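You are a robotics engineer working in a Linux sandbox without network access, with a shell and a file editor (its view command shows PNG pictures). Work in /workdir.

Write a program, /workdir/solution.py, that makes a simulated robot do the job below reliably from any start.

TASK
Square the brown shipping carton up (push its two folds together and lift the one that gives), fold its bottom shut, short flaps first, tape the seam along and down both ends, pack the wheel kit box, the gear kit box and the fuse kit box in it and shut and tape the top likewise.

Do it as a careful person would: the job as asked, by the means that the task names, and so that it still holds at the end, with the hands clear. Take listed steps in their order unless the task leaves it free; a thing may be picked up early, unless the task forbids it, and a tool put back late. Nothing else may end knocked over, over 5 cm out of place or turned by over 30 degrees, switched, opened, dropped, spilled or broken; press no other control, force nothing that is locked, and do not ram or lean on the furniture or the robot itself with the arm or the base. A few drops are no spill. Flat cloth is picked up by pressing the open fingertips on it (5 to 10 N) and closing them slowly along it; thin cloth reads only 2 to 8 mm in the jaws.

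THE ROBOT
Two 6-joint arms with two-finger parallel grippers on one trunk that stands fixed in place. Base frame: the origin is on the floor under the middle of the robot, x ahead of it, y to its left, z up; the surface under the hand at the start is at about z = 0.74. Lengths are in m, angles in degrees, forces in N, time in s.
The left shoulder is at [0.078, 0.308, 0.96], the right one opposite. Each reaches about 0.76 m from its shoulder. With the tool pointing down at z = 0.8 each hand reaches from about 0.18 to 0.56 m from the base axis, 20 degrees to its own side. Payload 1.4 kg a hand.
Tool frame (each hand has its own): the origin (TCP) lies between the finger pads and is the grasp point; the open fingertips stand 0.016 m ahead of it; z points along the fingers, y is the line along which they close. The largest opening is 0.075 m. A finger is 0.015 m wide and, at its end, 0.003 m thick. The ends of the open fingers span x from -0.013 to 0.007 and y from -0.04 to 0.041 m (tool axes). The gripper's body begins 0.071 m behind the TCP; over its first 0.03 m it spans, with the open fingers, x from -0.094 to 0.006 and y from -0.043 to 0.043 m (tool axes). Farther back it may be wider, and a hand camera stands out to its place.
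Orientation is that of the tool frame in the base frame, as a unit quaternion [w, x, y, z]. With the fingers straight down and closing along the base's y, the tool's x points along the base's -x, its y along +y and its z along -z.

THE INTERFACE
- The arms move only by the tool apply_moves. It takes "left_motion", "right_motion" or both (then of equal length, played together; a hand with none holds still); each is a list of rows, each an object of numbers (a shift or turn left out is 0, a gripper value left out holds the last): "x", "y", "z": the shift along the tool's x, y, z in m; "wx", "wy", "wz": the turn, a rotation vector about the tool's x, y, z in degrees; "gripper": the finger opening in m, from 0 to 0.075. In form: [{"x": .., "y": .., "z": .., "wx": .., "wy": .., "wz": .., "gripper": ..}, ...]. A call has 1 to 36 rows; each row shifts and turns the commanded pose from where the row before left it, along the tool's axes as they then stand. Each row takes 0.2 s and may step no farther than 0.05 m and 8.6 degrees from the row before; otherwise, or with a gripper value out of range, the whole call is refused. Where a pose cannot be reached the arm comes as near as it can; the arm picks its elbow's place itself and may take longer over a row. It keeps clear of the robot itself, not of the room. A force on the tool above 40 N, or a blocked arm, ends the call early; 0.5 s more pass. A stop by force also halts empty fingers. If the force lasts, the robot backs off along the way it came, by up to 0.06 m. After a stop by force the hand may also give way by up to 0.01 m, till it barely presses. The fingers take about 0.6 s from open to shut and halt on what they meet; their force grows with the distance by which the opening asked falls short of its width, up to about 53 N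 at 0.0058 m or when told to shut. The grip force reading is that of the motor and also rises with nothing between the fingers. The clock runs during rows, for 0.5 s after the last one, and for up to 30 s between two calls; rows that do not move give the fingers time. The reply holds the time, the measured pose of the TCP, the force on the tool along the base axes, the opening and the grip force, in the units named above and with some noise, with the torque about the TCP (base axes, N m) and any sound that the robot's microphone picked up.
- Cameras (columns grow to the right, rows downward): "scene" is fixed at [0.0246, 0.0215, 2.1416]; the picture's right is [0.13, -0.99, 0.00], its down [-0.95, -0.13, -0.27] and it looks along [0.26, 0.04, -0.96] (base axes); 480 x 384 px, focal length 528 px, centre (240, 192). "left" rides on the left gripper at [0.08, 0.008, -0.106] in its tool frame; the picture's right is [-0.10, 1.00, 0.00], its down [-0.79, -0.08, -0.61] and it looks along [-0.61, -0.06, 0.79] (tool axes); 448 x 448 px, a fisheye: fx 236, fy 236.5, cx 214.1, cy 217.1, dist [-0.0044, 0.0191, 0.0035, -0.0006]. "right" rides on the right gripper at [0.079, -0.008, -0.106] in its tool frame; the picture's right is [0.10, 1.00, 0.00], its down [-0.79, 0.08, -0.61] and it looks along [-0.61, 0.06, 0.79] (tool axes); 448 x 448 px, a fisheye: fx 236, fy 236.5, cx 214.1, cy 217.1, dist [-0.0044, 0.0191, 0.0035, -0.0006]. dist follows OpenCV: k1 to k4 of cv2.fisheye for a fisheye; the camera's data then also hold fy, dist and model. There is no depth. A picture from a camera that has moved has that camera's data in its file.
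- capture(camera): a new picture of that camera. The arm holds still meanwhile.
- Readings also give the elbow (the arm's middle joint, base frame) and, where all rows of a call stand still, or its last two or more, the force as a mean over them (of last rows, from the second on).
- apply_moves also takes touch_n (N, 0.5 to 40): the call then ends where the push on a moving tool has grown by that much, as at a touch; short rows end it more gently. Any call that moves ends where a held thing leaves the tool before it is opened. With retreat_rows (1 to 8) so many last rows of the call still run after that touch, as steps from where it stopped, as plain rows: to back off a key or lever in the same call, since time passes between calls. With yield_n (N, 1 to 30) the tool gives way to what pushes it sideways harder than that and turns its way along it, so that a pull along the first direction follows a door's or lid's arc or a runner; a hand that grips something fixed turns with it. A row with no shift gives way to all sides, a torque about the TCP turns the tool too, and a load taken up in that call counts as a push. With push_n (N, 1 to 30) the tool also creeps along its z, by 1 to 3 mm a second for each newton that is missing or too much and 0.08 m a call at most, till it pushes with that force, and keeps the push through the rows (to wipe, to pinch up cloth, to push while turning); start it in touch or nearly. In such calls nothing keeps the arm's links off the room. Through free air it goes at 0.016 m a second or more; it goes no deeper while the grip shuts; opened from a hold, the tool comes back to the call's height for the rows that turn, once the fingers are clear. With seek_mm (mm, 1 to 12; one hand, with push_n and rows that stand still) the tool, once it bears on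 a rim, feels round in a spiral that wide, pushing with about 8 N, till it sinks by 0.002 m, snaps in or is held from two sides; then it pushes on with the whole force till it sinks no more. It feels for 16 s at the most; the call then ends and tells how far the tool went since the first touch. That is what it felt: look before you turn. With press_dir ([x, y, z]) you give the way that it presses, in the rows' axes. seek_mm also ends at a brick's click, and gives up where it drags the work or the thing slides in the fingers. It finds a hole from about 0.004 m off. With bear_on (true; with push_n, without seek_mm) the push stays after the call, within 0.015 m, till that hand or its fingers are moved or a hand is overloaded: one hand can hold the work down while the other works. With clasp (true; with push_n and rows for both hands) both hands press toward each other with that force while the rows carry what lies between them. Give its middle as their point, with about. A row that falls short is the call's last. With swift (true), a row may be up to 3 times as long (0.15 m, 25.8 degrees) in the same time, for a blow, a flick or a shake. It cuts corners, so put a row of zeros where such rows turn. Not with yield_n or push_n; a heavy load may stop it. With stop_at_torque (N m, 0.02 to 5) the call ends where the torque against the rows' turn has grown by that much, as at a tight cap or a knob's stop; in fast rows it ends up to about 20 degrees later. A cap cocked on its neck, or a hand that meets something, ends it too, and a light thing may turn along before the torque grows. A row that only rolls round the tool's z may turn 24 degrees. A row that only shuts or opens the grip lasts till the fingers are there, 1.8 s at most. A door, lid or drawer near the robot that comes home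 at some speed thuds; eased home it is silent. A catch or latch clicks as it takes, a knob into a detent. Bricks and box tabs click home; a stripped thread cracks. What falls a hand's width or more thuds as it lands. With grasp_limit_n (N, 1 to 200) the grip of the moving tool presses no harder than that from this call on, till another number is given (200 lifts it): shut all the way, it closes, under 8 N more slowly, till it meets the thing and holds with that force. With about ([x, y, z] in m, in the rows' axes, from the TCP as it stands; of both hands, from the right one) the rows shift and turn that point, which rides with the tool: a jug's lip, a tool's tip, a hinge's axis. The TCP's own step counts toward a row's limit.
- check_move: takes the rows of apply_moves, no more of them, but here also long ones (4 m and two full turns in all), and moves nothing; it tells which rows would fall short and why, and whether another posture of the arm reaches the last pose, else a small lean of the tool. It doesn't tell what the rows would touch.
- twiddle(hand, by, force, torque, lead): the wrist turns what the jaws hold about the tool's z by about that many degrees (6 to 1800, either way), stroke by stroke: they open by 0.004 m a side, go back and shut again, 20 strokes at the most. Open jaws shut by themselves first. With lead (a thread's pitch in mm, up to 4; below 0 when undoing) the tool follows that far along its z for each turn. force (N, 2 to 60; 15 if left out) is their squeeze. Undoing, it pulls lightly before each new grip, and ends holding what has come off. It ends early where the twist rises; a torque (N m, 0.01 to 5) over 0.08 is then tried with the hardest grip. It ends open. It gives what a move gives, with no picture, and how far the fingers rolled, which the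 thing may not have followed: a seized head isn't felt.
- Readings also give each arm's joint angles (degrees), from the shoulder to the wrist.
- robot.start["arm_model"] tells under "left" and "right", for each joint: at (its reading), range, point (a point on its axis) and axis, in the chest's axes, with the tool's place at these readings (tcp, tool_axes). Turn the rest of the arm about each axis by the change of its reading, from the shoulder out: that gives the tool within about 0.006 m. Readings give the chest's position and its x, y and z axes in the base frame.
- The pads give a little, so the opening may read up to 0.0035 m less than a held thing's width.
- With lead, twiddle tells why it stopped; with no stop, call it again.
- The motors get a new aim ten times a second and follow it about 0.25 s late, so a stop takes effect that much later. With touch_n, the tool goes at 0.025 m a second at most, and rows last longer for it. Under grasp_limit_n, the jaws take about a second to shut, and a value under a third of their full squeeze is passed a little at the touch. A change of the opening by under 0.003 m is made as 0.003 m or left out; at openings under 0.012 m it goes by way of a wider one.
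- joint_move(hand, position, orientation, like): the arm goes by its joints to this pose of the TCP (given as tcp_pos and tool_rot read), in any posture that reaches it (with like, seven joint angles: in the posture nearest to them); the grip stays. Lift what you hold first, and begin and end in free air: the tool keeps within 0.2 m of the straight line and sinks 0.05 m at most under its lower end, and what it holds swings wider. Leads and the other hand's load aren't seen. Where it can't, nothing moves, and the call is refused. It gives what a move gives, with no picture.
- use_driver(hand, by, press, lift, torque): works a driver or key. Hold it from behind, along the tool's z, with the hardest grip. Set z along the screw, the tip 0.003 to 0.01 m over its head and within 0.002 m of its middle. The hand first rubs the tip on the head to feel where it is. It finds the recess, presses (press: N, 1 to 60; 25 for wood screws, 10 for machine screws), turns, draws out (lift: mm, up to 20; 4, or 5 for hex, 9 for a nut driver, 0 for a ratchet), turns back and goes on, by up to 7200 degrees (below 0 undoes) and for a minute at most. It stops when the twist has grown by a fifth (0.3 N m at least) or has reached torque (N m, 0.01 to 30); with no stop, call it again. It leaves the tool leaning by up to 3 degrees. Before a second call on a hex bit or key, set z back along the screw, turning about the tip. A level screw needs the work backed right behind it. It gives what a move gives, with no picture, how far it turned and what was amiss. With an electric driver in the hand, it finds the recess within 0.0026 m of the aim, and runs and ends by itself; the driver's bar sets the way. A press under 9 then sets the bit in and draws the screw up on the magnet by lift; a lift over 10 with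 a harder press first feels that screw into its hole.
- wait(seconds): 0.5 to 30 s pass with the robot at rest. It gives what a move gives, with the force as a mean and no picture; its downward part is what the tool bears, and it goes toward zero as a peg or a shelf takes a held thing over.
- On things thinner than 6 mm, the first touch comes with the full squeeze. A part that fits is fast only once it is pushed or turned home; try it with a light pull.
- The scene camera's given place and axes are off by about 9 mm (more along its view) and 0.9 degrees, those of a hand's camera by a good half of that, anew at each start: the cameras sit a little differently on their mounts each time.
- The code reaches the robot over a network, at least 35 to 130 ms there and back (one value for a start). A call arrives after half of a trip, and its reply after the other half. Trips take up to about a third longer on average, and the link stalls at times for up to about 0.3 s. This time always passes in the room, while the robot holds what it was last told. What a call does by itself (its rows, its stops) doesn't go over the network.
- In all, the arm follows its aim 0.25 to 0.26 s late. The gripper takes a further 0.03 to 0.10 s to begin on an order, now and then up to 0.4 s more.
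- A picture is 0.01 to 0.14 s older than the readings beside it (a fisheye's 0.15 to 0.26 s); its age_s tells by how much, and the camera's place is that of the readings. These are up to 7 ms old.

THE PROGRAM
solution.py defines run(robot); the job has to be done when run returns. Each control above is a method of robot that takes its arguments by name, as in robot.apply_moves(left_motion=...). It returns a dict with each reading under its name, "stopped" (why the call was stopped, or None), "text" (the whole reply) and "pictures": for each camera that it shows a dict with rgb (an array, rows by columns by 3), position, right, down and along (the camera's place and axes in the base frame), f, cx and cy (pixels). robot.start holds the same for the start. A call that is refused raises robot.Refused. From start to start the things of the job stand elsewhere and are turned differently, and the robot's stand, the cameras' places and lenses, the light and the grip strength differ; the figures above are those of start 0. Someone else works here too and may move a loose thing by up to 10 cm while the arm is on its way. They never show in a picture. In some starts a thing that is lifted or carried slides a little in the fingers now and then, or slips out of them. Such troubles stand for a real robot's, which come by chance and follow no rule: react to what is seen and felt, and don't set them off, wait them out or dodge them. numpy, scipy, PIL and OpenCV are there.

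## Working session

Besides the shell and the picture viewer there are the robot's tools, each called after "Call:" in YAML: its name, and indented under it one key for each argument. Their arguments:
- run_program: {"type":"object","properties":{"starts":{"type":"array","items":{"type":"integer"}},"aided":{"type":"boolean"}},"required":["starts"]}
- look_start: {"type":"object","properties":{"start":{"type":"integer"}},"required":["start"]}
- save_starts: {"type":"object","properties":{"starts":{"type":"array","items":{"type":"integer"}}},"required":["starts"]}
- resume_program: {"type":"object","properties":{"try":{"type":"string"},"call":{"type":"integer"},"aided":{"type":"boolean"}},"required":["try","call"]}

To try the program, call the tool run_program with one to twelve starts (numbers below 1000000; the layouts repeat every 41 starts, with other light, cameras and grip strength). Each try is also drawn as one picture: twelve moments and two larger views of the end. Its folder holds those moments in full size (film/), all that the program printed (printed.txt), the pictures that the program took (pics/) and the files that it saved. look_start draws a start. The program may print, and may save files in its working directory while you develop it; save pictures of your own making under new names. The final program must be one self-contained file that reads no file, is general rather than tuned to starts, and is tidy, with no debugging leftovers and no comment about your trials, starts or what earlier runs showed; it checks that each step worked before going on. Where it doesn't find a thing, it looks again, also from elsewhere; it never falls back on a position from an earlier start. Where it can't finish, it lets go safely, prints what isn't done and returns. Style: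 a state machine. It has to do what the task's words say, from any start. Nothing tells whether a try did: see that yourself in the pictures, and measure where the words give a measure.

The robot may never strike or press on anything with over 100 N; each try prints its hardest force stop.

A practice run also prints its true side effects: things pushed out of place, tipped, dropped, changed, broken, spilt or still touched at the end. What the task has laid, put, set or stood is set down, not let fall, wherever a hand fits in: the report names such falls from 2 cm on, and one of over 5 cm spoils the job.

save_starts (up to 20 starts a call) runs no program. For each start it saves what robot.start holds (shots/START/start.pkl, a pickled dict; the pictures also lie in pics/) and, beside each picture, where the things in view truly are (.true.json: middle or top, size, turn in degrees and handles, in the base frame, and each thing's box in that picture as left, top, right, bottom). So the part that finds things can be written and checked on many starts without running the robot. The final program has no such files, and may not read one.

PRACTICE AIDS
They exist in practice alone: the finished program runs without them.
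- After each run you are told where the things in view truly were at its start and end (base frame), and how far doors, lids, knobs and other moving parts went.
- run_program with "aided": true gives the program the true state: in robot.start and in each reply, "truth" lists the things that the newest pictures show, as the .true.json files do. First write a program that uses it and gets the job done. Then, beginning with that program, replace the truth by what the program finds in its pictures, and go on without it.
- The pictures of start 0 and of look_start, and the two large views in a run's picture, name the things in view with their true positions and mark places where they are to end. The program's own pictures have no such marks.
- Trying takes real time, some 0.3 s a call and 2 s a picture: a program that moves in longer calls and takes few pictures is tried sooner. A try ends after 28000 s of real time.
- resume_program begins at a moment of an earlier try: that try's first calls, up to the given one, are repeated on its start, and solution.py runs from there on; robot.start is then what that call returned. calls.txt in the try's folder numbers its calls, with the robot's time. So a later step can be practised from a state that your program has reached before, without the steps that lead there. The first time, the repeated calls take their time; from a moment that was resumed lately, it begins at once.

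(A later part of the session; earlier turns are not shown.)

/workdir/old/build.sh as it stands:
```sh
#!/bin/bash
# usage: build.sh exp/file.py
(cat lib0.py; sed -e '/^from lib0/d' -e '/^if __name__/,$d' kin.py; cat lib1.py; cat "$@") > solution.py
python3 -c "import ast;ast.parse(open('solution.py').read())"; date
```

```bash
cd /workdir; cat core.py; cat dev.py; cat exp/common.py
```

```text
import math

import cv2
import numpy as np
from scipy import ndimage, optimize
from scipy.spatial.transform import Rotation

# ---------------------------------------------------------------- geometry

X, Y, Z = np.eye(3)
DOWN = np.diag([-1.0, 1.0, -1.0])
HANDS = ('left', 'right')
SIDE = {'left': 1, 'right': -1}


def unit(v):
    v = np.asarray(v, float)
    return v / np.linalg.norm(v)


def rot(axis, degrees):
    return Rotation.from_rotvec(unit(axis) * math.radians(degrees)).as_matrix()


def rotvec(R):
    return np.degrees(Rotation.from_matrix(R).as_rotvec())


def heading(degrees):
    return np.array([math.cos(math.radians(degrees)), math.sin(math.radians(degrees)), 0.0])


def azimuth(v):
    return math.degrees(math.atan2(v[1], v[0]))


def wrap(degrees, period=360):
    return (degrees + period / 2) % period - period / 2


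def down(yaw=0.0, pitch=0.0, side=0.0):
    """Fingers down, then leaning to the left by side and forward by pitch, then turned by yaw."""
    return rot(Z, yaw) @ rot(Y, -pitch) @ rot(X, side) @ DOWN


# ---------------------------------------------------------------- the arms

JOINT_RANGE = np.array([[-148, 148], [-88, 118], [24, 175], [-88, 88], [2, 178], [-118, 118]], float)
UPPER_ARM, FOREARM, FOREARM_BEND, WRIST = 0.264, 0.25224, 13.76, 0.0738
HAND = np.array([0.044, 0.0, 0.1667])
STIFFNESS = np.array([70.0, 68.0, 65.0, 13.0, 12.0, 10.0])
FRICTION = np.array([0.36, 0.95, 0.95, 1.05, 0.85, 0.82])
SAG = np.array([0.0, 0.0, 0.25, 0.0, 0.0, 0.0])


def shoulder(hand):
    return np.array([0.06, 0.3 * SIDE[hand], 0.96])


def links(hand, q):
    """Joint places, joint axes and the tool's pose at the joint angles q."""
    s = -SIDE[hand]
    R = rot(Z, s * q[0])
    across = R[:, 1]
    points = [shoulder(hand), shoulder(hand) + 0.02 * R[:, 0]]
    for angle, bend, length in zip(q[1:4], (0, FOREARM_BEND, 0), (UPPER_ARM, FOREARM, WRIST)):
        R = R @ rot(Y, angle)
        points.append(points[-1] + length * (R @ rot(Y, -bend))[:, 2])
    tool = R @ rot(X, s * (q[4] - 90)) @ rot(Z, s * q[5])
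    axes = [s * Z, across, across, across, s * R[:, 0], s * tool[:, 2]]
    return points + points[-1:], axes, points[-1] + tool @ HAND, tool


def forward(hand, q):
    return links(hand, q)[2:]


def inverse(hand, p, R):
    """Joint angles for a tool pose, and by how many degrees they stay within their ranges."""
    s = -SIDE[hand]
    w = p - R @ HAND - shoulder(hand)
    yaw = azimuth(w)
    pitch, a, b = Rotation.from_matrix(rot(Z, -yaw) @ R).as_euler('YXZ', degrees=True)
    if pitch < -30:
        pitch += 360
    out = math.hypot(w[0], w[1]) - 0.02 - WRIST * math.sin(math.radians(pitch))
    up = w[2] - WRIST * math.cos(math.radians(pitch))
    span = math.hypot(out, up)
    bend = math.acos(np.clip((span ** 2 - UPPER_ARM ** 2 - FOREARM ** 2) / (2 * UPPER_ARM * FOREARM), -1, 1))
    lift = math.atan2(out, up) - math.atan2(FOREARM * math.sin(bend), UPPER_ARM + FOREARM * math.cos(bend))
    q = np.array([s * yaw, math.degrees(lift), math.degrees(bend) + FOREARM_BEND, 0.0, 90 + s * a, s * b])
    q[3] = pitch - q[1] - q[2]
    margin = min((q - JOINT_RANGE[:, 0]).min(), (JOINT_RANGE[:, 1] - q).min(), (UPPER_ARM + FOREARM - span) * 1000)
    return q, margin


def jacobian(hand, q):
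    points, axes, p, _ = links(hand, q)
    return np.array([np.r_[np.cross(a, p - o), a] for a, o in zip(axes, points)]).T


class Goal:
    """Where the tool is to rest, and the wrench (about the TCP) that it is to bear there."""

    def __init__(self, p, R, wrench=None):
        self.p, self.R = np.asarray(p, float), R
        self.wrench = np.zeros(6) if wrench is None else wrench

    def loaded(self, point, force):
        return Goal(self.p, self.R, self.wrench + np.r_[force, np.cross(point - self.p, force)])

    def shifted(self, by):
        return Goal(self.p + by, self.R, self.wrench)

    def free(self):
        return Goal(self.p, self.R)

    def toward(self, other, t):
        turn = Rotation.from_rotvec(t * Rotation.from_matrix(self.R.T @ other.R).as_rotvec()).as_matrix()
        return Goal(self.p + t * (other.p - self.p), self.R @ turn, self.wrench + t * (other.wrench - self.wrench))


def touch(point, R, local=(0, 0, 0.016), force=(0, 0, 0)):
    """The goal at which the tool's own point `local` lies at `point` and bears `force` there."""
    point = np.asarray(point, float)
    return Goal(point - R @ np.asarray(local, float), R).loaded(point, np.asarray(force, float))


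class Trouble(Exception):
    """A step did not go as planned."""


class Rig:
    """Moves the soft arms to goals: each command is led by the joints' friction and by their give under the load."""

    def __init__(self, robot):
        self.robot, self.reading = robot, robot.start
        self.goal, self.sent, self.joints, self.drag, self.opening = {}, {}, {}, {}, {}
        for hand in HANDS:
            self.rebase(hand)
            self.opening[hand] = self.reading[hand + '_grip_width']

    def pose(self, hand):
        w, x, y, z = self.reading[hand + '_tool_rot']
        return Goal(self.reading[hand + '_tcp_pos'], Rotation.from_quat([x, y, z, w]).as_matrix())

    def point(self, hand, local=(0, 0, 0.016)):
        pose = self.pose(hand)
        return pose.p + pose.R @ np.asarray(local, float)

    def rebase(self, hand, pose=None):
        pose = pose or self.pose(hand)
        self.goal[hand], self.sent[hand] = pose, pose
        self.joints[hand], self.drag[hand] = inverse(hand, pose.p, pose.R)[0], np.zeros(6)

    def resync(self, hand, goal):
        """Go to an absolute pose, so that the robot's command is known again."""
        x, y, z, w = Rotation.from_matrix(goal.R).as_quat()
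        self.reading = self.robot.joint_move(hand=hand, position=goal.p.tolist(), orientation=[w, x, y, z])
        self.rebase(hand, goal.free())

    def waypoints(self, keys, step, turn, arc):
        path = []
        for key in keys:
            here = path[-1] if path else {hand: self.goal[hand] for hand in key}
            rows = max(max(np.linalg.norm(key[h].p - here[h].p) / step,
                           np.linalg.norm(rotvec(here[h].R.T @ key[h].R)) / turn,
                           np.linalg.norm(key[h].wrench[:3] - here[h].wrench[:3]) / 2.0) for h in key)
            if arc:
                ends = {h: [inverse(h, g.p, g.R)[0] for g in (here[h], key[h])] for h in key}
                rows = max(rows, max(np.abs(b - a).max() / turn for a, b in ends.values()))
            rows = max(1, math.ceil(rows))
            for i in range(1, rows + 1):
                row = {h: here[h].toward(key[h], i / rows) for h in key}
                if arc and i < rows:
                    row = {h: Goal(*forward(h, a + (b - a) * i / rows), row[h].wrench) for h, (a, b) in ends.items()}
                path.append(row)
        return path

    def commands(self, hand, goals):
        """For each goal: the commanded pose, the joint angles before friction and the friction's direction."""
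        joints, drag, out = self.joints[hand], self.drag[hand], []
        for goal in goals:
            q, margin = inverse(hand, goal.p, goal.R)
            if margin < -4:
                raise Trouble('the %s hand cannot reach %s' % (hand, np.round(goal.p, 3)))
            q = q - np.degrees(jacobian(hand, q).T @ goal.wrench / STIFFNESS)
            drag = np.clip(drag + (q - joints) / 0.25, -1, 1)
            joints = q
            out.append((Goal(*forward(hand, q + FRICTION * drag - SAG)), joints, drag, goal))
        return out

    def move(self, *keys, step=0.025, turn=6.0, arc=False, grip=None, rest=0, **options):
        """Play the keys ({hand: Goal}) one after the other. False if the robot stopped on the way."""
        self.opening.update(grip or {})
        path = self.waypoints(keys, step, turn, arc)
        path += path[-1:] * rest
        plans = {hand: self.commands(hand, [row[hand] for row in path]) for hand in path[0]}
        rows, last = [], {hand: self.sent[hand] for hand in plans}
        for i in range(len(path)):
            parts = math.ceil(max(max(np.linalg.norm(plan[i][0].p - last[h].p) / 0.048,
                                      np.linalg.norm(rotvec(last[h].R.T @ plan[i][0].R)) / 8.3, 1)
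                                  for h, plan in plans.items()))
            for k in range(1, parts + 1):
                rows.append({h: (last[h].toward(plan[i][0], k / parts),) + plan[i][1:] for h, plan in plans.items()})
            last = {hand: plan[i][0] for hand, plan in plans.items()}
        calls = math.ceil(len(rows) / 36)
        size = math.ceil(len(rows) / calls)
        return all(self.play(rows[i:i + size], options) for i in range(0, len(rows), size))

    def play(self, rows, options):
        motion = {}
        for hand in rows[0]:
            poses = [self.sent[hand]] + [row[hand][0] for row in rows]
            motion[hand + '_motion'] = [
                dict(zip(('x', 'y', 'z', 'wx', 'wy', 'wz', 'gripper'),
                         map(float, (*a.R.T @ (b.p - a.p), *rotvec(a.R.T @ b.R), self.opening[hand]))))
                for a, b in zip(poses, poses[1:])]
        self.reading = self.robot.apply_moves(**motion, **options)
        for hand, state in rows[-1].items():
            self.sent[hand], self.joints[hand], self.drag[hand], self.goal[hand] = state
            if self.reading['stopped']:
                self.rebase(hand)
        return not self.reading['stopped']

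    def grip(self, hand, opening, **options):
        self.opening[hand] = opening
        self.reading = self.robot.apply_moves(**{hand + '_motion': [{'gripper': opening}]}, **options)
        return self.reading[hand + '_grip_width']

    def wait(self, seconds):
        self.reading = self.robot.wait(seconds=seconds)

# ---------------------------------------------------------------- development only
import pickle, base64, json
_LOG = []
def log(*a):
    if not _LOG: _LOG.append(open('log.txt', 'w'))
    print(*a, file=_LOG[0], flush=True)
def f3(v): return '[' + ' '.join('%.4f' % a for a in v) + ']'
def f1(v): return '[' + ' '.join('%.1f' % a for a in v) + ']'
def f0(v): return '[' + ' '.join('%.0f' % a for a in v) + ']'
class Counted:
    def __init__(s, robot, n=0):
        s.robot, s.n, s.start, s.Refused = robot, n, robot.start, robot.Refused
    def __getattr__(s, name):
        f = getattr(s.robot, name)
        def call(**k):
            s.n += 1
            r = f(**k)
            extra = [l for l in r['text'].split('\n') if l and not l.startswith(('time', 'left_', 'right_', 'chest', 'left joints', 'right joints'))]
            if extra and name != 'capture': log('   >>', extra)
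            return r
        return call
QUIET = [False]
def show(g, hands):
    if QUIET[0] and not g.reading['stopped']: return
    for h in hands:
        P, G = g.pose(h), g.goal[h]
        log('#%d t%.0f %s p%s e%s er%s F%s g%.1f q%s %s' % (g.robot.n, g.reading['time'], h[0], f3(P.p), f0((P.p - G.p) * 1000), f1(rotvec(P.R @ G.R.T)), f0(g.reading[h + '_force']), 1000 * g.reading[h + '_grip_width'], f0(np.delete(g.reading[h + '_joint angles'], 2)), g.reading['stopped'] or ''))
_play = Rig.play
def _logged(g, rows, options):
    ok = _play(g, rows, options); show(g, rows[0]); return ok
Rig.play = _logged
def save(g, name, memory=None):
    st = {k: v for k, v in g.__dict__.items() if k != 'robot'}
    st['reading'] = {k: v for k, v in g.reading.items() if k not in ('pictures', 'truth')}
    for k in ('goal', 'sent'): st[k] = {h: (v.p, v.R, v.wrench) for h, v in st[k].items()}
    pickle.dump(dict(rig=st, n=g.robot.n, memory=memory, name=name), open('ck_%s.pkl' % name, 'wb'))
    log('== checkpoint', name, 'call', g.robot.n)
def rig(robot):
    if not CHECKPOINT: return Rig(Counted(robot)), None
    ck = pickle.loads(base64.b64decode(CHECKPOINT)); g = Rig.__new__(Rig); g.__dict__.update(ck['rig'])
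    for k in ('goal', 'sent'): setattr(g, k, {h: Goal(*v) for h, v in ck['rig'][k].items()})
    g.robot = Counted(robot, ck['n']); return g, ck['memory']
def cap(g, cam='scene'): return g.robot.capture(camera=cam)
def find(rep, name):
    for t in rep.get('truth', []):
        if t['name'] == name: return t
def part(rep, name): return find(rep, ('brown shipping carton ' + name).strip())
def walls(rep):
    c = find(rep, 'brown shipping carton'); out = []
    for t in rep.get('truth', []):
        if 'carton' in t['name'] and 'now' in t:
            w = t['name'].split()[3:]
            out.append('%s%s=%.0f' % (w[0][0].upper(), w[1][0], t['now']))
    log('      ', 'C %s y%s t%s' % (c['centre'], c['yaw'], c['tilt']) if c else '', ' '.join(sorted(out)))
    return rep
def boxframe(rep):
    l, r = part(rep, 'left wall'), part(rep, 'right wall')
    l, r = np.array(l['centre']), np.array(r['centre'])
    return (l + r) / 2, unit((l - r) * [1, 1, 0])
def facing(h, p, n, lean, tilt):
    t = np.cross(Z, n); k = np.dot(unit((p - shoulder(h)) * [1, 1, 0]), t)
    return rot(n, tilt * k) @ down(azimuth(-n), lean)
class Flap:
    def __init__(s, h, H, n, lean=35, tilt=14):
        s.h, s.H, s.n = h, H, n; s.R = facing(h, H, n, lean, tilt)
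    def __call__(s, d, z, F=0.0, Fz=0.0):
        return touch(s.H + z * Z + (0.003 - d) * s.n, s.R, (-0.01, 0, 0.016), F * s.n + Fz * Z)
class Side(Flap):
    def __init__(s, h, H, n, along, pitch=45, roll=0):
        s.h, s.H, s.n = h, H, n; s.R = rot(np.cross(Z, n), roll) @ down(azimuth(along), pitch)
    def __call__(s, d, z, F=0.0, Fz=0.0):
        return touch(s.H + z * Z + (0.006 - d) * s.n, s.R, (0, 0, 0.016), F * s.n + Fz * Z)
def crease(g, A, B, k=1.0, zb=0.0, z0=0.058, hold=0):
    g.move({A.h: A(-0.03, z0), B.h: B(-0.03, zb)}, step=0.02)
    K = [(0, z0, 1.5, 0), (0.02, z0, 4, 0), (0.04, z0 - 0.003, 7, 0), (0.05, 0.042, 4.5, 2), (0.06, 0.026, 3, 3), (0.06, 0.006, 1, 4)]
    g.move(*[{A.h: A(d, z, k * F, k * Fz), B.h: B(0, zb, k * F)} for d, z, F, Fz in K], step=0.01)
    if hold: g.wait(hold)
    walls(cap(g))
    g.move({A.h: A(0.045, 0.05), B.h: B(0, zb)}, {A.h: A(-0.01, 0.07), B.h: B(-0.02, zb)}, step=0.02)
    return walls(cap(g))
class Fork:
    def __init__(s, c, u, along, pitch=42, h='left'):
        s.h = h; s.u = u; s.v = np.cross(u, Z); s.H = c + 0.077 * s.v + 0.051 * Z + along * u; s.pitch = pitch
    def __call__(s, d, z, F=0.0, Fz=0.0, roll=0.0, w=0.06, Fn=0.0):
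        R = rot(s.u, roll) @ down(azimuth(-s.u), s.pitch)
        G = touch(s.H + z * Z - d * s.v, R, (0, w / 2, 0.014), F * s.v + Fz * Z)
        return G.loaded(G.p + R @ [0, -w / 2, 0.014], Fn * Z)
GRIP_AT = np.array([0.19, -0.0335, 0.0])
def gun(roller, u, elev, force=(0, 0, 0), roll=0.0, weight=4.3):
    e = math.radians(elev)
    xg = -math.cos(e) * u - math.sin(e) * Z; yg = -math.sin(e) * u + math.cos(e) * Z
    G = rot(u, roll) @ np.column_stack([xg, yg, np.cross(xg, yg)])
    roller = np.asarray(roller, float)
    return Goal(roller - G @ GRIP_AT, G @ down(180, -20)).loaded(roller - G @ [0.125, -0.05, 0], -weight * Z).loaded(roller, np.asarray(force, float))
def gun_seen(g):
    P = g.pose('right'); G = P.R @ down(180, -20).T
    return P.p + G @ GRIP_AT, G
def gunlog(g, r, c, u):
    p, G = gun_seen(g); v = np.cross(u, Z); d = p - c
    t = find(r, 'red tape gun')
    log('     roller s%.3f v%.3f z%.3f E%.0f tiltroll%.1f' % (d @ u, d @ v, d[2], math.degrees(math.atan2(-G[2, 0], -G[:, 0] @ u)), math.degrees(math.asin(G[2, 2]))), {k: t[k] for k in t if k not in ('name', 'box', 'size')} if t else '', [x['name'] for x in r.get('truth', []) if 'tape' in x['name'] and 'gun' not in x['name']])
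def take_gun(g, c, yaw, extra=0):
    Rg = rot(Z, yaw); hp = np.array(c) + Rg @ np.array([-0.05, -0.017, 0]); R = Rg @ down(180 + extra, -20)
    g.move(dict(right=Goal(hp + 0.12 * Z, R)), arc=True, step=0.04, turn=7, grip=dict(right=0.06))
    g.move(dict(right=Goal(hp - 0.001 * Z, R)), step=0.02)
    g.grip('right', 0.0)
    g.move(dict(right=Goal(hp + 0.15 * Z, R).loaded(hp + Rg @ [0.065, 0.016, 0], -4.3 * Z)), step=0.02)
def put_gun(g, c, yaw):
    Rg = rot(Z, yaw); hp = np.array(c) + Rg @ np.array([-0.05, -0.017, 0]); R = Rg @ down(180, -20)
    held = lambda dz: Goal(hp + dz * Z, R).loaded(hp + Rg @ [0.065, 0.016, 0], -4.3 * Z)
    g.move(dict(right=held(0.15)), arc=True, step=0.04, turn=7)
    g.move(dict(right=held(0.01)), dict(right=Goal(hp, R)), step=0.02)
    g.grip('right', 0.06)
    g.move(dict(right=Goal(hp + 0.15 * Z, R)))
def inspect(g, c, u):
    g.move(dict(left=g.goal['left'].free().shifted(0.06 * Z), right=Goal([0.4, -0.42, 1.0], down(40, 25))), arc=True, grip=dict(left=0.075, right=0.075))
    g.move(dict(left=Goal(c + 0.12 * u + 0.09 * Z, down(azimuth(-u), 30)), right=Goal(c - 0.15 * u - 0.03 * np.cross(u, Z) + 0.07 * Z, down(azimuth(u) - 55, 35))), arc=True, rest=2)
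    cap(g, 'left'); cap(g, 'right'); walls(cap(g))
```

```bash
cd /workdir; for f in e15 e18 e22 e24 e23 e27 e28 e34 c1; do echo "#### $f"; cat exp/$f.py; done; cat build.sh; cat dry.py
```

```text
#### e15
def run(robot):
    g = Rig(robot)
    C = np.array([0.425, -0.16, 0.74]); w = 0.075
    L = C + 0.11 * Y; Rf = C - 0.26 * Y
    RL = down(0, 0, -35); RR = down(0, 0, -3); lo = (0, -w / 2, 0.016); hi = (0, w / 2, 0.016)
    g.go(left=tip_cmd('left', L + 0.055 * Y + 0.06 * Z, RL), right=tip_cmd('right', Rf - 0.015 * Y + 0.06 * Z, RR), lg=0, rg=0)
    g.go(left=tip_cmd('left', L + 0.045 * Y, RL, 6 * Z), right=tip_cmd('right', Rf - 0.015 * Y, RR, 6 * Z), step=0.01)
    L = L + 0.045 * Y; Rf = Rf + 0.045 * Y; H = Rf + 0.15 * Y
    g.go(left=tip_cmd('left', L, RL, 6 * Z + 4 * Y), right=tip_cmd('right', Rf - 0.005 * Y, RR, 3 * Z - 8 * Y), step=0.01)
    for F in (8, 12, 16, 20, 24, 28, 32):
        g.go(left=tip_cmd('left', L, RL, 5 * Z + F * Y), right=tip_cmd('right', Rf - 0.005 * Y + 0.02 * Z, RR, -F * Y - 2 * Z), step=0.008)
        r = g.cap('scene'); walls(r)
        if wall(r) > 4: break
    else: return
    def both(a):
        t = math.radians(a); f = np.interp(a, [8, 20, 40, 90], [F, 8, 4, 2])
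        e = -math.cos(t) * Y + math.sin(t) * Z; n = -math.sin(t) * Y - math.cos(t) * Z
        return tip_cmd('left', L, down(0, 0, -35 - max(a - 30, 0) / 4), 5 * Z + f * Y), tip_cmd('right', H + 0.15 * e - 0.005 * Y - np.interp(a, [8, 90], [0.003, 0.02]) * Z, down(0, 0, np.interp(a, [8, 45, 100], [-3, 5, 20])), -f * Y)
    def sweep(A):
        P = [both(a) for a in A]
        g.play({'left': [p[0] for p in P], 'right': [p[1] for p in P]})
        walls(g.cap('scene'))
    sweep(np.linspace(10, 45, 10)); sweep(np.linspace(50, 112, 13)); sweep(np.linspace(106, 40, 10))
    def fork(a):
        t = math.radians(a); corner = H + 0.15 * (-math.cos(t) * Y + math.sin(t) * Z) + 0.007 * Z
        lam = np.interp(a, [30, 90, 155], [50, 42, 15]); R = down(0, 0, lam); k = math.radians(lam); s = 0.05 * math.sin(max(t, 1.2) - k) / math.sin(max(t, 1.2))
        up = np.interp(a, [30, 80, 95], [0.012, 0.008, 0])
        return pt_cmd('right', corner + s * Y + up * Z, R, (0, 0.025, 0.016), np.interp(a, [70, 100], [0, 2]) * unit(-Y * np.interp(a, [90, 120], [1, 0]) + Z))
    g.go(right=(g.cmd['right'][0] - 0.05 * Y + 0.02 * Z, None))
    p, R = fork(45)
    g.go(right=(p - 0.05 * Y + 0.02 * Z, R), rg=0.05)
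    walls(g.cap('scene'))
    g.go(right=(p, R), step=0.015)
    A = np.linspace(50, 112, 14)
    g.play({'left': [both(a)[0] for a in A], 'right': [fork(a) for a in A]})
    walls(g.cap('scene')); g.cap('right')
    g.go(left=tip_cmd('left', L + 0.05 * Y + 0.06 * Z, down(0, 0, -55)))
    g.go(left=(L + 0.2 * Y + 0.22 * Z - 0.05 * X, down(0, 0, -20)))
    walls(g.cap('scene'))
    g.play({'right': [fork(a) for a in np.linspace(115, 153, 12)]})
    walls(g.cap('scene'))
    g.play({'right': [fork(a) for a in np.linspace(150, 85, 16)]})
    walls(g.cap('scene'))
    g.go(right=(g.cmd['right'][0] + 0.06 * Z - 0.06 * Y, None), step=0.012)
    robot.wait(seconds=2)
    walls(g.cap('scene'))
#### e18
def run(robot):
    g = Rig(robot)
    c = np.array([0.437 - 0.025, -0.125, 0.818])
    def cl(c, turned, pitch, gap, F=0, load=0):
        b = 0.012 * rot(Y, turned) @ Z
        return dict(left=clasp('left', c - b - 0.005 * Z, 0, pitch, 38, gap, F, load), right=clasp('right', c + b, 0, pitch, 38, gap, F, load))
    g.go(**cl(c + 0.1 * Z, 0, 55, 0.05), lg=0, rg=0)
    g.go(**cl(c, 0, 55, 0.02))
    g.go(**cl(c, 0, 55, 0.0, 5), step=0.008)
    for dz, pitch, turned in ((0.04, 45, 10), (0.08, 25, 35), (0.105, 0, 75), (0.105, -15, 85)):
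        g.go(**cl(c + dz * Z, turned, pitch, 0.0, 5, 0.5), step=0.012, turn=4)
    r = g.cap('scene'); walls(r); cstate(r)
    g.go(**cl(c + 0.065 * Z, 90, -15, 0.0, 5, 0), step=0.008)
    g.go(**cl(c + 0.065 * Z, 90, -10, 0.03), step=0.008)
    r = g.cap('scene'); walls(r); cstate(r)
    Hh = {h: np.array(part(r, h + ' wall')['centre']) + 0.05 * Z for h in ('left', 'right')}
    def pose(h, a, r, off=0.0):
        s = 1 if h == 'left' else -1; t = math.radians(a); n = s * Y
        e = math.cos(t) * Z - math.sin(t) * n; m = math.cos(t) * n + math.sin(t) * Z
        return pt_cmd(h, Hh[h] - 0.022 * s * X + r * e + (0.006 + off) * m, rot(Y, -15) @ down(-90 * s, np.interp(a, [0, 90], [40, 28])), (-0.003, 0, 0.016), (1.5 if not off else 0) * m)
    g.go(left=(g.cmd['left'][0] + 0.08 * Z + 0.04 * Y, down(0, 15, -35)), right=(g.cmd['right'][0] + 0.08 * Z - 0.04 * Y, down(0, 15, 35)))
    g.go(left=pose('left', 0, 0.055, 0.04), right=pose('right', 0, 0.055, 0.04))
    def sweep(A, r):
        g.play({h: [pose(h, a, r) for a in A] for h in Hh})
        rep = g.cap('scene'); walls(rep); cstate(rep); return rep
    g.go(left=pose('left', 0, 0.055), right=pose('right', 0, 0.055), step=0.012)
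    if abs(wall(sweep(np.linspace(0, 45, 8), 0.055)) - 90) > 15: return
    sweep(np.linspace(50, 95, 8), 0.05)
    sweep(np.linspace(85, 10, 8), 0.05)
    sweep(np.linspace(20, 120, 14), 0.05)
    sweep(np.linspace(125, 150, 6), 0.045)
    sweep(np.linspace(140, 50, 10), 0.05)
    robot.wait(seconds=3)
    walls(g.cap('scene'))
#### e22
def run(robot):
    g = Rig(robot)
    r = g.cap('scene'); walls(r)
    def ends(r):
        c, u = boxframe(r); return Flap('left', c + 0.111 * u + 0.047 * Z, u), Flap('right', c - 0.111 * u + 0.047 * Z, -u)
    L, R = ends(r)
    g.go(left=(g.cmd['left'][0] + 0.08 * Z + 0.04 * Y, down(0, 15, -35)), right=(g.cmd['right'][0] + 0.08 * Z - 0.04 * Y, down(0, 15, 35)))
    g.go(left=L(-0.04, 0.03), right=R(-0.04, 0.062), lg=0.055, rg=0.055)
    L, R = ends(crease(g, R, L))
    L, R = ends(crease(g, L, R))
    both = lambda *a: dict(left=L(*a), right=R(*a))
    chain(g, [both(0.01, 0.075)], step=0.02)
    chain(g, [both(0.045, 0.045, 1, 1), both(0.058, 0.0, 0, 4), both(0.045, -0.04, -1, 4)], step=0.01)
    walls(g.cap('scene'))
    chain(g, [both(0.03, -0.06, -2, 4)], step=0.01)
    walls(g.cap('scene'))
    chain(g, [both(0.018, -0.065, -3, 4)], step=0.01)
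    walls(g.cap('scene'))
    chain(g, [both(0.045, -0.04), both(0.058, 0), both(0.045, 0.05), both(0.0, 0.1)], step=0.015)
    r = g.cap('scene'); walls(r); cstate(r)
#### e24
def run(robot):
    g = Rig(robot)
    r = g.cap('scene'); walls(r)
    def ends(r, a=35, b=35):
        c, u = boxframe(r); return Flap('left', c + 0.111 * u + 0.047 * Z, u, a), Flap('right', c - 0.111 * u + 0.047 * Z, -u, b)
    L, R = ends(r)
    both = lambda *a: dict(left=L(*a), right=R(*a))
    def fl():
        r = g.cap('scene'); log('   t%.1f' % g.last['time'], [part(r, h + ' bottom flap')['now'] for h in ('left', 'right')]); return r
    chain(g, [both(0.01, 0.075)], step=0.02, show=False)
    for hold in (0, 0, 0, 10, 30):
        chain(g, [both(0.045, 0.045, 1, 1), both(0.058, 0.0, 0, 4), both(0.052, -0.018, -1, 4)], step=0.015, show=False)
        fl()
        if hold: g.last = robot.wait(seconds=hold); fl()
        chain(g, [both(0.058, 0), both(0.05, 0.055)], step=0.015, show=False)
        fl()
    g.last = robot.wait(seconds=10); r = fl()
    for a, b in ((8, 38), (38, 8)):
        L, R = ends(r)
        chain(g, [both(0.058, 0.0, 0, 4), both(0.045, -0.035, -1, 4)], step=0.015, show=False)
        L, R = ends(r, a, b)
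        chain(g, [both(0.035, -0.04, -3, 3)], step=0.015); fl()
        chain(g, [both(0.02, -0.04, -5, 2)], step=0.015); fl()
        chain(g, [both(0.01, -0.04, -7, 2)], step=0.015); fl()
        L, R = ends(r)
        chain(g, [both(0.045, -0.035), both(0.058, 0), both(0.05, 0.055)], step=0.015, show=False)
        r = fl()
    chain(g, [both(0.0, 0.1)], step=0.02)
    walls(g.cap('scene'))
#### e23
def run(robot):
    g = Rig(robot)
    r = g.cap('scene'); c, u = boxframe(r)
    def pinch(c, u, dz=0):
        v = np.cross(u, Z); return pt_cmd('left', c - 0.077 * v + 0.05 * u + (0.10 + dz) * Z, down(az(-u), 40), (0, 0, 0))
    g.go(right=([0.36, -0.38, 1.03], down(50, 25)), left=pinch(c, u, 0.07), lg=0.05)
    g.go(left=pinch(c, u), step=0.015)
    g.grip('left', 0.0, grasp_limit_n=15)
    c1, u1 = np.array([0.42, -0.09, c[2]]), rot(Z, 132) @ X
    g.go(left=pinch(c1, u1, 0.006), step=0.01, turn=3)
    g.go(left=pinch(c1, u1), lg=0.0)
    g.grip('left', 0.04, grasp_limit_n=200)
    g.go(left=pinch(c1, u1, 0.07))
    r = g.cap('scene'); walls(r)
    if abs(az(boxframe(r)[1]) - 130) > 12: return
    def sides(r):
        c, u = boxframe(r); v = np.cross(u, Z)
        return Side('left', c + 0.077 * v + 0.051 * Z + 0.01 * u, v, -u, 45, 8), Flap('right', c - 0.077 * v + 0.051 * Z, -v, 45)
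    L, R = sides(r)
    g.go(left=L(-0.04, 0.12), lg=0.0)
    g.go(right=R(-0.05, 0.1), rg=0.055)
    L, R = sides(crease(g, R, L, 1.5))
    L, R = sides(crease(g, L, R, 1.5))
    g.cap('left')
#### e27
def run(robot):
    g, _ = rig(robot)
    r = walls(cap(g))
    def sides(r):
        c, u = boxframe(r); v = np.cross(u, Z)
        return Fork(c, u, 0.045), Flap('right', c - 0.077 * v + 0.051 * Z + 0.04 * u, -v, 45)
    L, R = sides(r)
    g.move(dict(left=L(-0.013, 0.11, w=0.03), right=R(-0.03, 0.09)), grip=dict(left=0.03))
    g.move(dict(left=L(-0.013, 0.025, w=0.03), right=R(-0.03, 0.058)), step=0.02)
    z0 = 0.058; k = 1.5
    K = [(0, z0, 1.5, 0), (0.02, z0, 4, 0), (0.04, z0 - 0.003, 6, 0), (0.045, 0.042, 4, 2), (0.05, 0.026, 2.5, 3), (0.05, 0.004, 0, 5)]
    g.move(*[dict(right=R(d, z, k * F, k * Fz), left=L(0, 0.025, k * F, w=0.03, roll=5)) for d, z, F, Fz in K], step=0.01)
    g.wait(4)
    walls(cap(g))
    g.move(dict(right=R(0.04, 0.04), left=L(-0.005, 0.04, w=0.03)), dict(right=R(-0.02, 0.05), left=L(-0.01, 0.058, w=0.03, roll=15)), step=0.02)
    r = walls(cap(g))
    save(g, 'front')
    L, R = sides(r)
    g.move(dict(left=L(-0.012, z0, roll=15), right=R(-0.015, -0.01)), grip=dict(left=0.06), step=0.02)
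    K = [(0, z0, 1.5, 0), (0.02, z0, 4, 0), (0.04, z0 - 0.003, 6, 0), (0.047, 0.042, 4, 2)]
    g.move(*[dict(left=L(d, z, k * F, k * Fz, roll=15), right=R(0, -0.01, k * F)) for d, z, F, Fz in K], step=0.01)
    walls(cap(g))
    g.move(dict(left=L(0.047, 0.026, 3, 5, roll=5, Fn=2), right=R(0, -0.01, 3)), dict(left=L(0.047, 0.004, 0, 8, Fn=8), right=R(-0.005, -0.01)), step=0.01)
    walls(cap(g))
    g.move(dict(right=R(-0.06, 0.05)))
    r = walls(cap(g)); cap(g, 'left'); cap(g, 'right')
    save(g, 'held', boxframe(r))
#### e28
def run(robot):
    g, _ = rig(robot)
    r = walls(cap(g))
    def sides(r):
        c, u = boxframe(r); v = np.cross(u, Z)
        return Fork(c, u, 0.045), Flap('right', c - 0.077 * v + 0.051 * Z + 0.04 * u, -v, 45)
    L, R = sides(r); z0 = 0.055; k = 1.5
    g.move(dict(left=L(-0.012, 0.1, w=0.03, roll=15)))
    g.move(dict(left=L(-0.03, 0.1, roll=35, w=0), right=R(-0.015, -0.005)), dict(left=L(-0.03, z0, roll=35, w=0), right=R(-0.015, -0.005)), grip=dict(left=0.0), step=0.02)
    K = [(0, z0, 1.5, 0), (0.02, z0, 4, 0.5), (0.045, z0 - 0.003, 6, 1), (0.052, 0.042, 4, 2), (0.055, 0.026, 2.5, 3), (0.055, 0.004, 0, 5)]
    for i in (0, 3):
        g.move(*[dict(left=L(d - 0.006, z, k * F, k * Fz, roll=35, w=0), right=R(0, -0.005, k * F)) for d, z, F, Fz in K[i:i + 3]], step=0.01)
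        walls(cap(g))
    g.wait(4)
    g.move(dict(left=L(0.04, 0.05, roll=30, w=0), right=R(-0.02, 0)), dict(left=L(0.04, 0.085, w=0), right=R(-0.06, 0.05)))
    r = walls(cap(g)); L, R = sides(r)
    g.move(dict(left=L(0.042, 0.075, w=0.07)), grip=dict(left=0.07), rest=2)
    cap(g, 'left')
    g.move(dict(left=L(0.042, 0.03, w=0.07)), dict(left=L(0.042, 0.004, 0, 8, w=0.07, Fn=8)), step=0.01)
    r = walls(cap(g)); cap(g, 'left'); cap(g, 'right')
    g.wait(0.5)
    save(g, 'held', boxframe(r))
#### e34
def run(robot):
    g, (c, u) = rig(robot)
    def P(s, z): return c + s * u + z * Z
    top = 0.053 + 0.012; end = 0.111 + 0.012
    def look(): gunlog(g, {}, c, u)
    def G(s, z, E, F=(0, 0, 0)): return dict(right=gun(P(s, z), u, E, F))
    def go(*k, step=0.005): g.move(*k, step=step, turn=4); look()
    go(G(-end, 0.005, 100, -6 * u))
    go(G(-end, 0.05, 100, -6 * u))
    go(G(-end, 0.062, 100, -3 * u), G(-0.11, 0.07, 98), G(-0.094, 0.07, 95))
    go(G(-0.092, top, 95, 6 * Z - 1 * u))
    go(G(-0.08, top, 90, 8 * Z - 1 * u))
    go(G(-0.04, top, 75, 8 * Z))
    L = Fork(c, u, 0.055)
    g.move(dict(left=L(0.042, 0.03, w=0.07)))
    g.move(dict(left=L(-0.03, 0.04, w=0.0, roll=35)), grip=dict(left=0))
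    g.move(dict(left=L(0.012, 0.02, w=0.0, roll=35)), dict(left=L(0.012, 0.003, 0, 16, w=0.0, roll=35)), step=0.012)
    go(G(0.04, top, 60, 8 * Z), G(0.10, top, 35, 8 * Z), step=0.008)
    g.wait(0.5); save(g, 'nearend', (c, u))
    go(G(0.115, top, 30, 7 * Z))
    go(G(0.125, top, 30, 3 * Z))
    go(G(0.132, 0.06, 30))
    go(G(0.13, 0.035, 30))
    go(G(end, 0.035, 30, 6 * u))
    go(G(end, 0.015, 30, 6 * u))
    go(G(end, -0.01, 30, 6 * u))
    go(G(end, -0.01, 57, 4 * u))
    go(G(end + 0.04, 0.0, 55))
    g.move(G(end + 0.04, 0.12, 55), step=0.02)
    g.move(dict(right=gun([0.42, -0.4, 1.0], u, 60)), step=0.03)
    put_gun(g, [0.43, -0.52, 0.769], 19)
    inspect(g, c, u)
    g.wait(0.5); save(g, 'taped', (c, u))
#### c1
POSES = {'left': [[24, 15, 85, 61, 91, 88], [36, 21, 91, 41, 104, 20], [49, 14, 98, 41, 110, 49], [5, 36, 69, 66, 43, -54], [30, 32, 50, 77, 87, 28], [43, 17, 110, 6, 73, -31], [51, 2, 96, 62, 106, -17], [32, 15, 96, 43, 92, -1], [38, -6, 130, 22, 98, -1], [40, 30, 84, 39, 68, -59], [32, 44, 56, 61, 74, 4], [12, 20, 87, 63, 73, 23], [20, 42, 72, 41, 51, -21]], 'right': [[35, -10, 113, 57, 117, 41], [54, 35, 78, 61, 129, 18], [8, 22, 77, 69, 84, 37], [9, 11, 95, 52, 89, -11], [45, -41, 136, 53, 114, -3], [1, -13, 137, 16, 77, -21], [19, 4, 90, 70, 87, -31], [27, 11, 79, 75, 104, -5], [3, -12, 151, -4, 73, 46], [16, 6, 108, 44, 70, -39], [30, 6, 109, 40, 111, 24], [38, 34, 74, 65, 109, -36], [44, 2, 96, 67, 118, 58]]}
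def run(robot):
    g, _ = rig(robot); QUIET[0] = True; D = []
    park = dict(left=Goal([0.3, 0.42, 1.03], down(0, 20)), right=Goal([0.3, -0.5, 1.03], down(-30, 20)))
    g.move(park, arc=True, step=0.04, turn=7)
    def snap(h, tag):
        rd = {k: v for k, v in g.reading.items() if k.startswith(h)}
        r = cap(g, h); D.append(dict(h=h, tag=tag, reading=rd, pic=r['pictures'][h], truth=r.get('truth')))
    snap('scene', 's')
    for h in HANDS:
        for q in POSES[h]:
            g.move({h: Goal(*forward(h, np.array(q, float)))}, arc=True, step=0.04, turn=7, rest=1); snap(h, 'p')
        q = np.array(POSES[h][-1], float)
        for d in (4, -4):
            g.move({h: Goal(*forward(h, q + d))}, {h: Goal(*forward(h, q))}, rest=1); snap(h, 'back%d' % d)
        g.move({h: g.goal[h].shifted(0.05 * Z)}, {h: park[h]}, arc=True, step=0.04, turn=7)
    pickle.dump(D, open('data.pkl', 'wb'))
#!/bin/bash
# usage: build.sh exp/file.py [runs/xxx/ck_name.pkl]
(cat core.py dev.py; if [ -n "$2" ]; then echo "CHECKPOINT = '$(base64 -w0 $2)'"; else echo "CHECKPOINT = None"; fi; cat $1) > solution.py
python3 -c "import ast;ast.parse(open('solution.py').read())"
[ -n "$2" ] && python3 -c "import pickle;print('call',pickle.load(open('$2','rb'))['n'])"; date
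"""dry run of solution.py on a robot that does as told"""
import sys, runpy, pickle, numpy as np, os
from scipy.spatial.transform import Rotation as R
import core
class Robot:
    class Refused(Exception): pass
    def __init__(s): s.start=pickle.load(open('/workdir/shots/32/start.pkl','rb')); s.t=0
    def __getattr__(s,n):
        def f(**k):
            r=dict(s.start); r['text']=''; r['stopped']=None; r['truth']=[]; r['pictures']={c:None for c in ('left','right','scene')}
            s.t+=0.5+0.2*max([len(v) for v in k.values() if isinstance(v,list)]+[0]); r['time']=s.t
            return r
        return f
os.chdir('/tmp'); m=runpy.run_path('/workdir/solution.py'); G=m['run'].__globals__
def show(g,hands):
    for h in hands:
        q,mg=core.inverse(h,g.sent[h].p,g.sent[h].R); print('#%d'%g.robot.n,h[0],np.round(g.goal[h].p,3),np.round(q),'m%.0f'%mg)
G['show']=show; G['gunlog']=lambda *a:None
m['run'](Robot())
```

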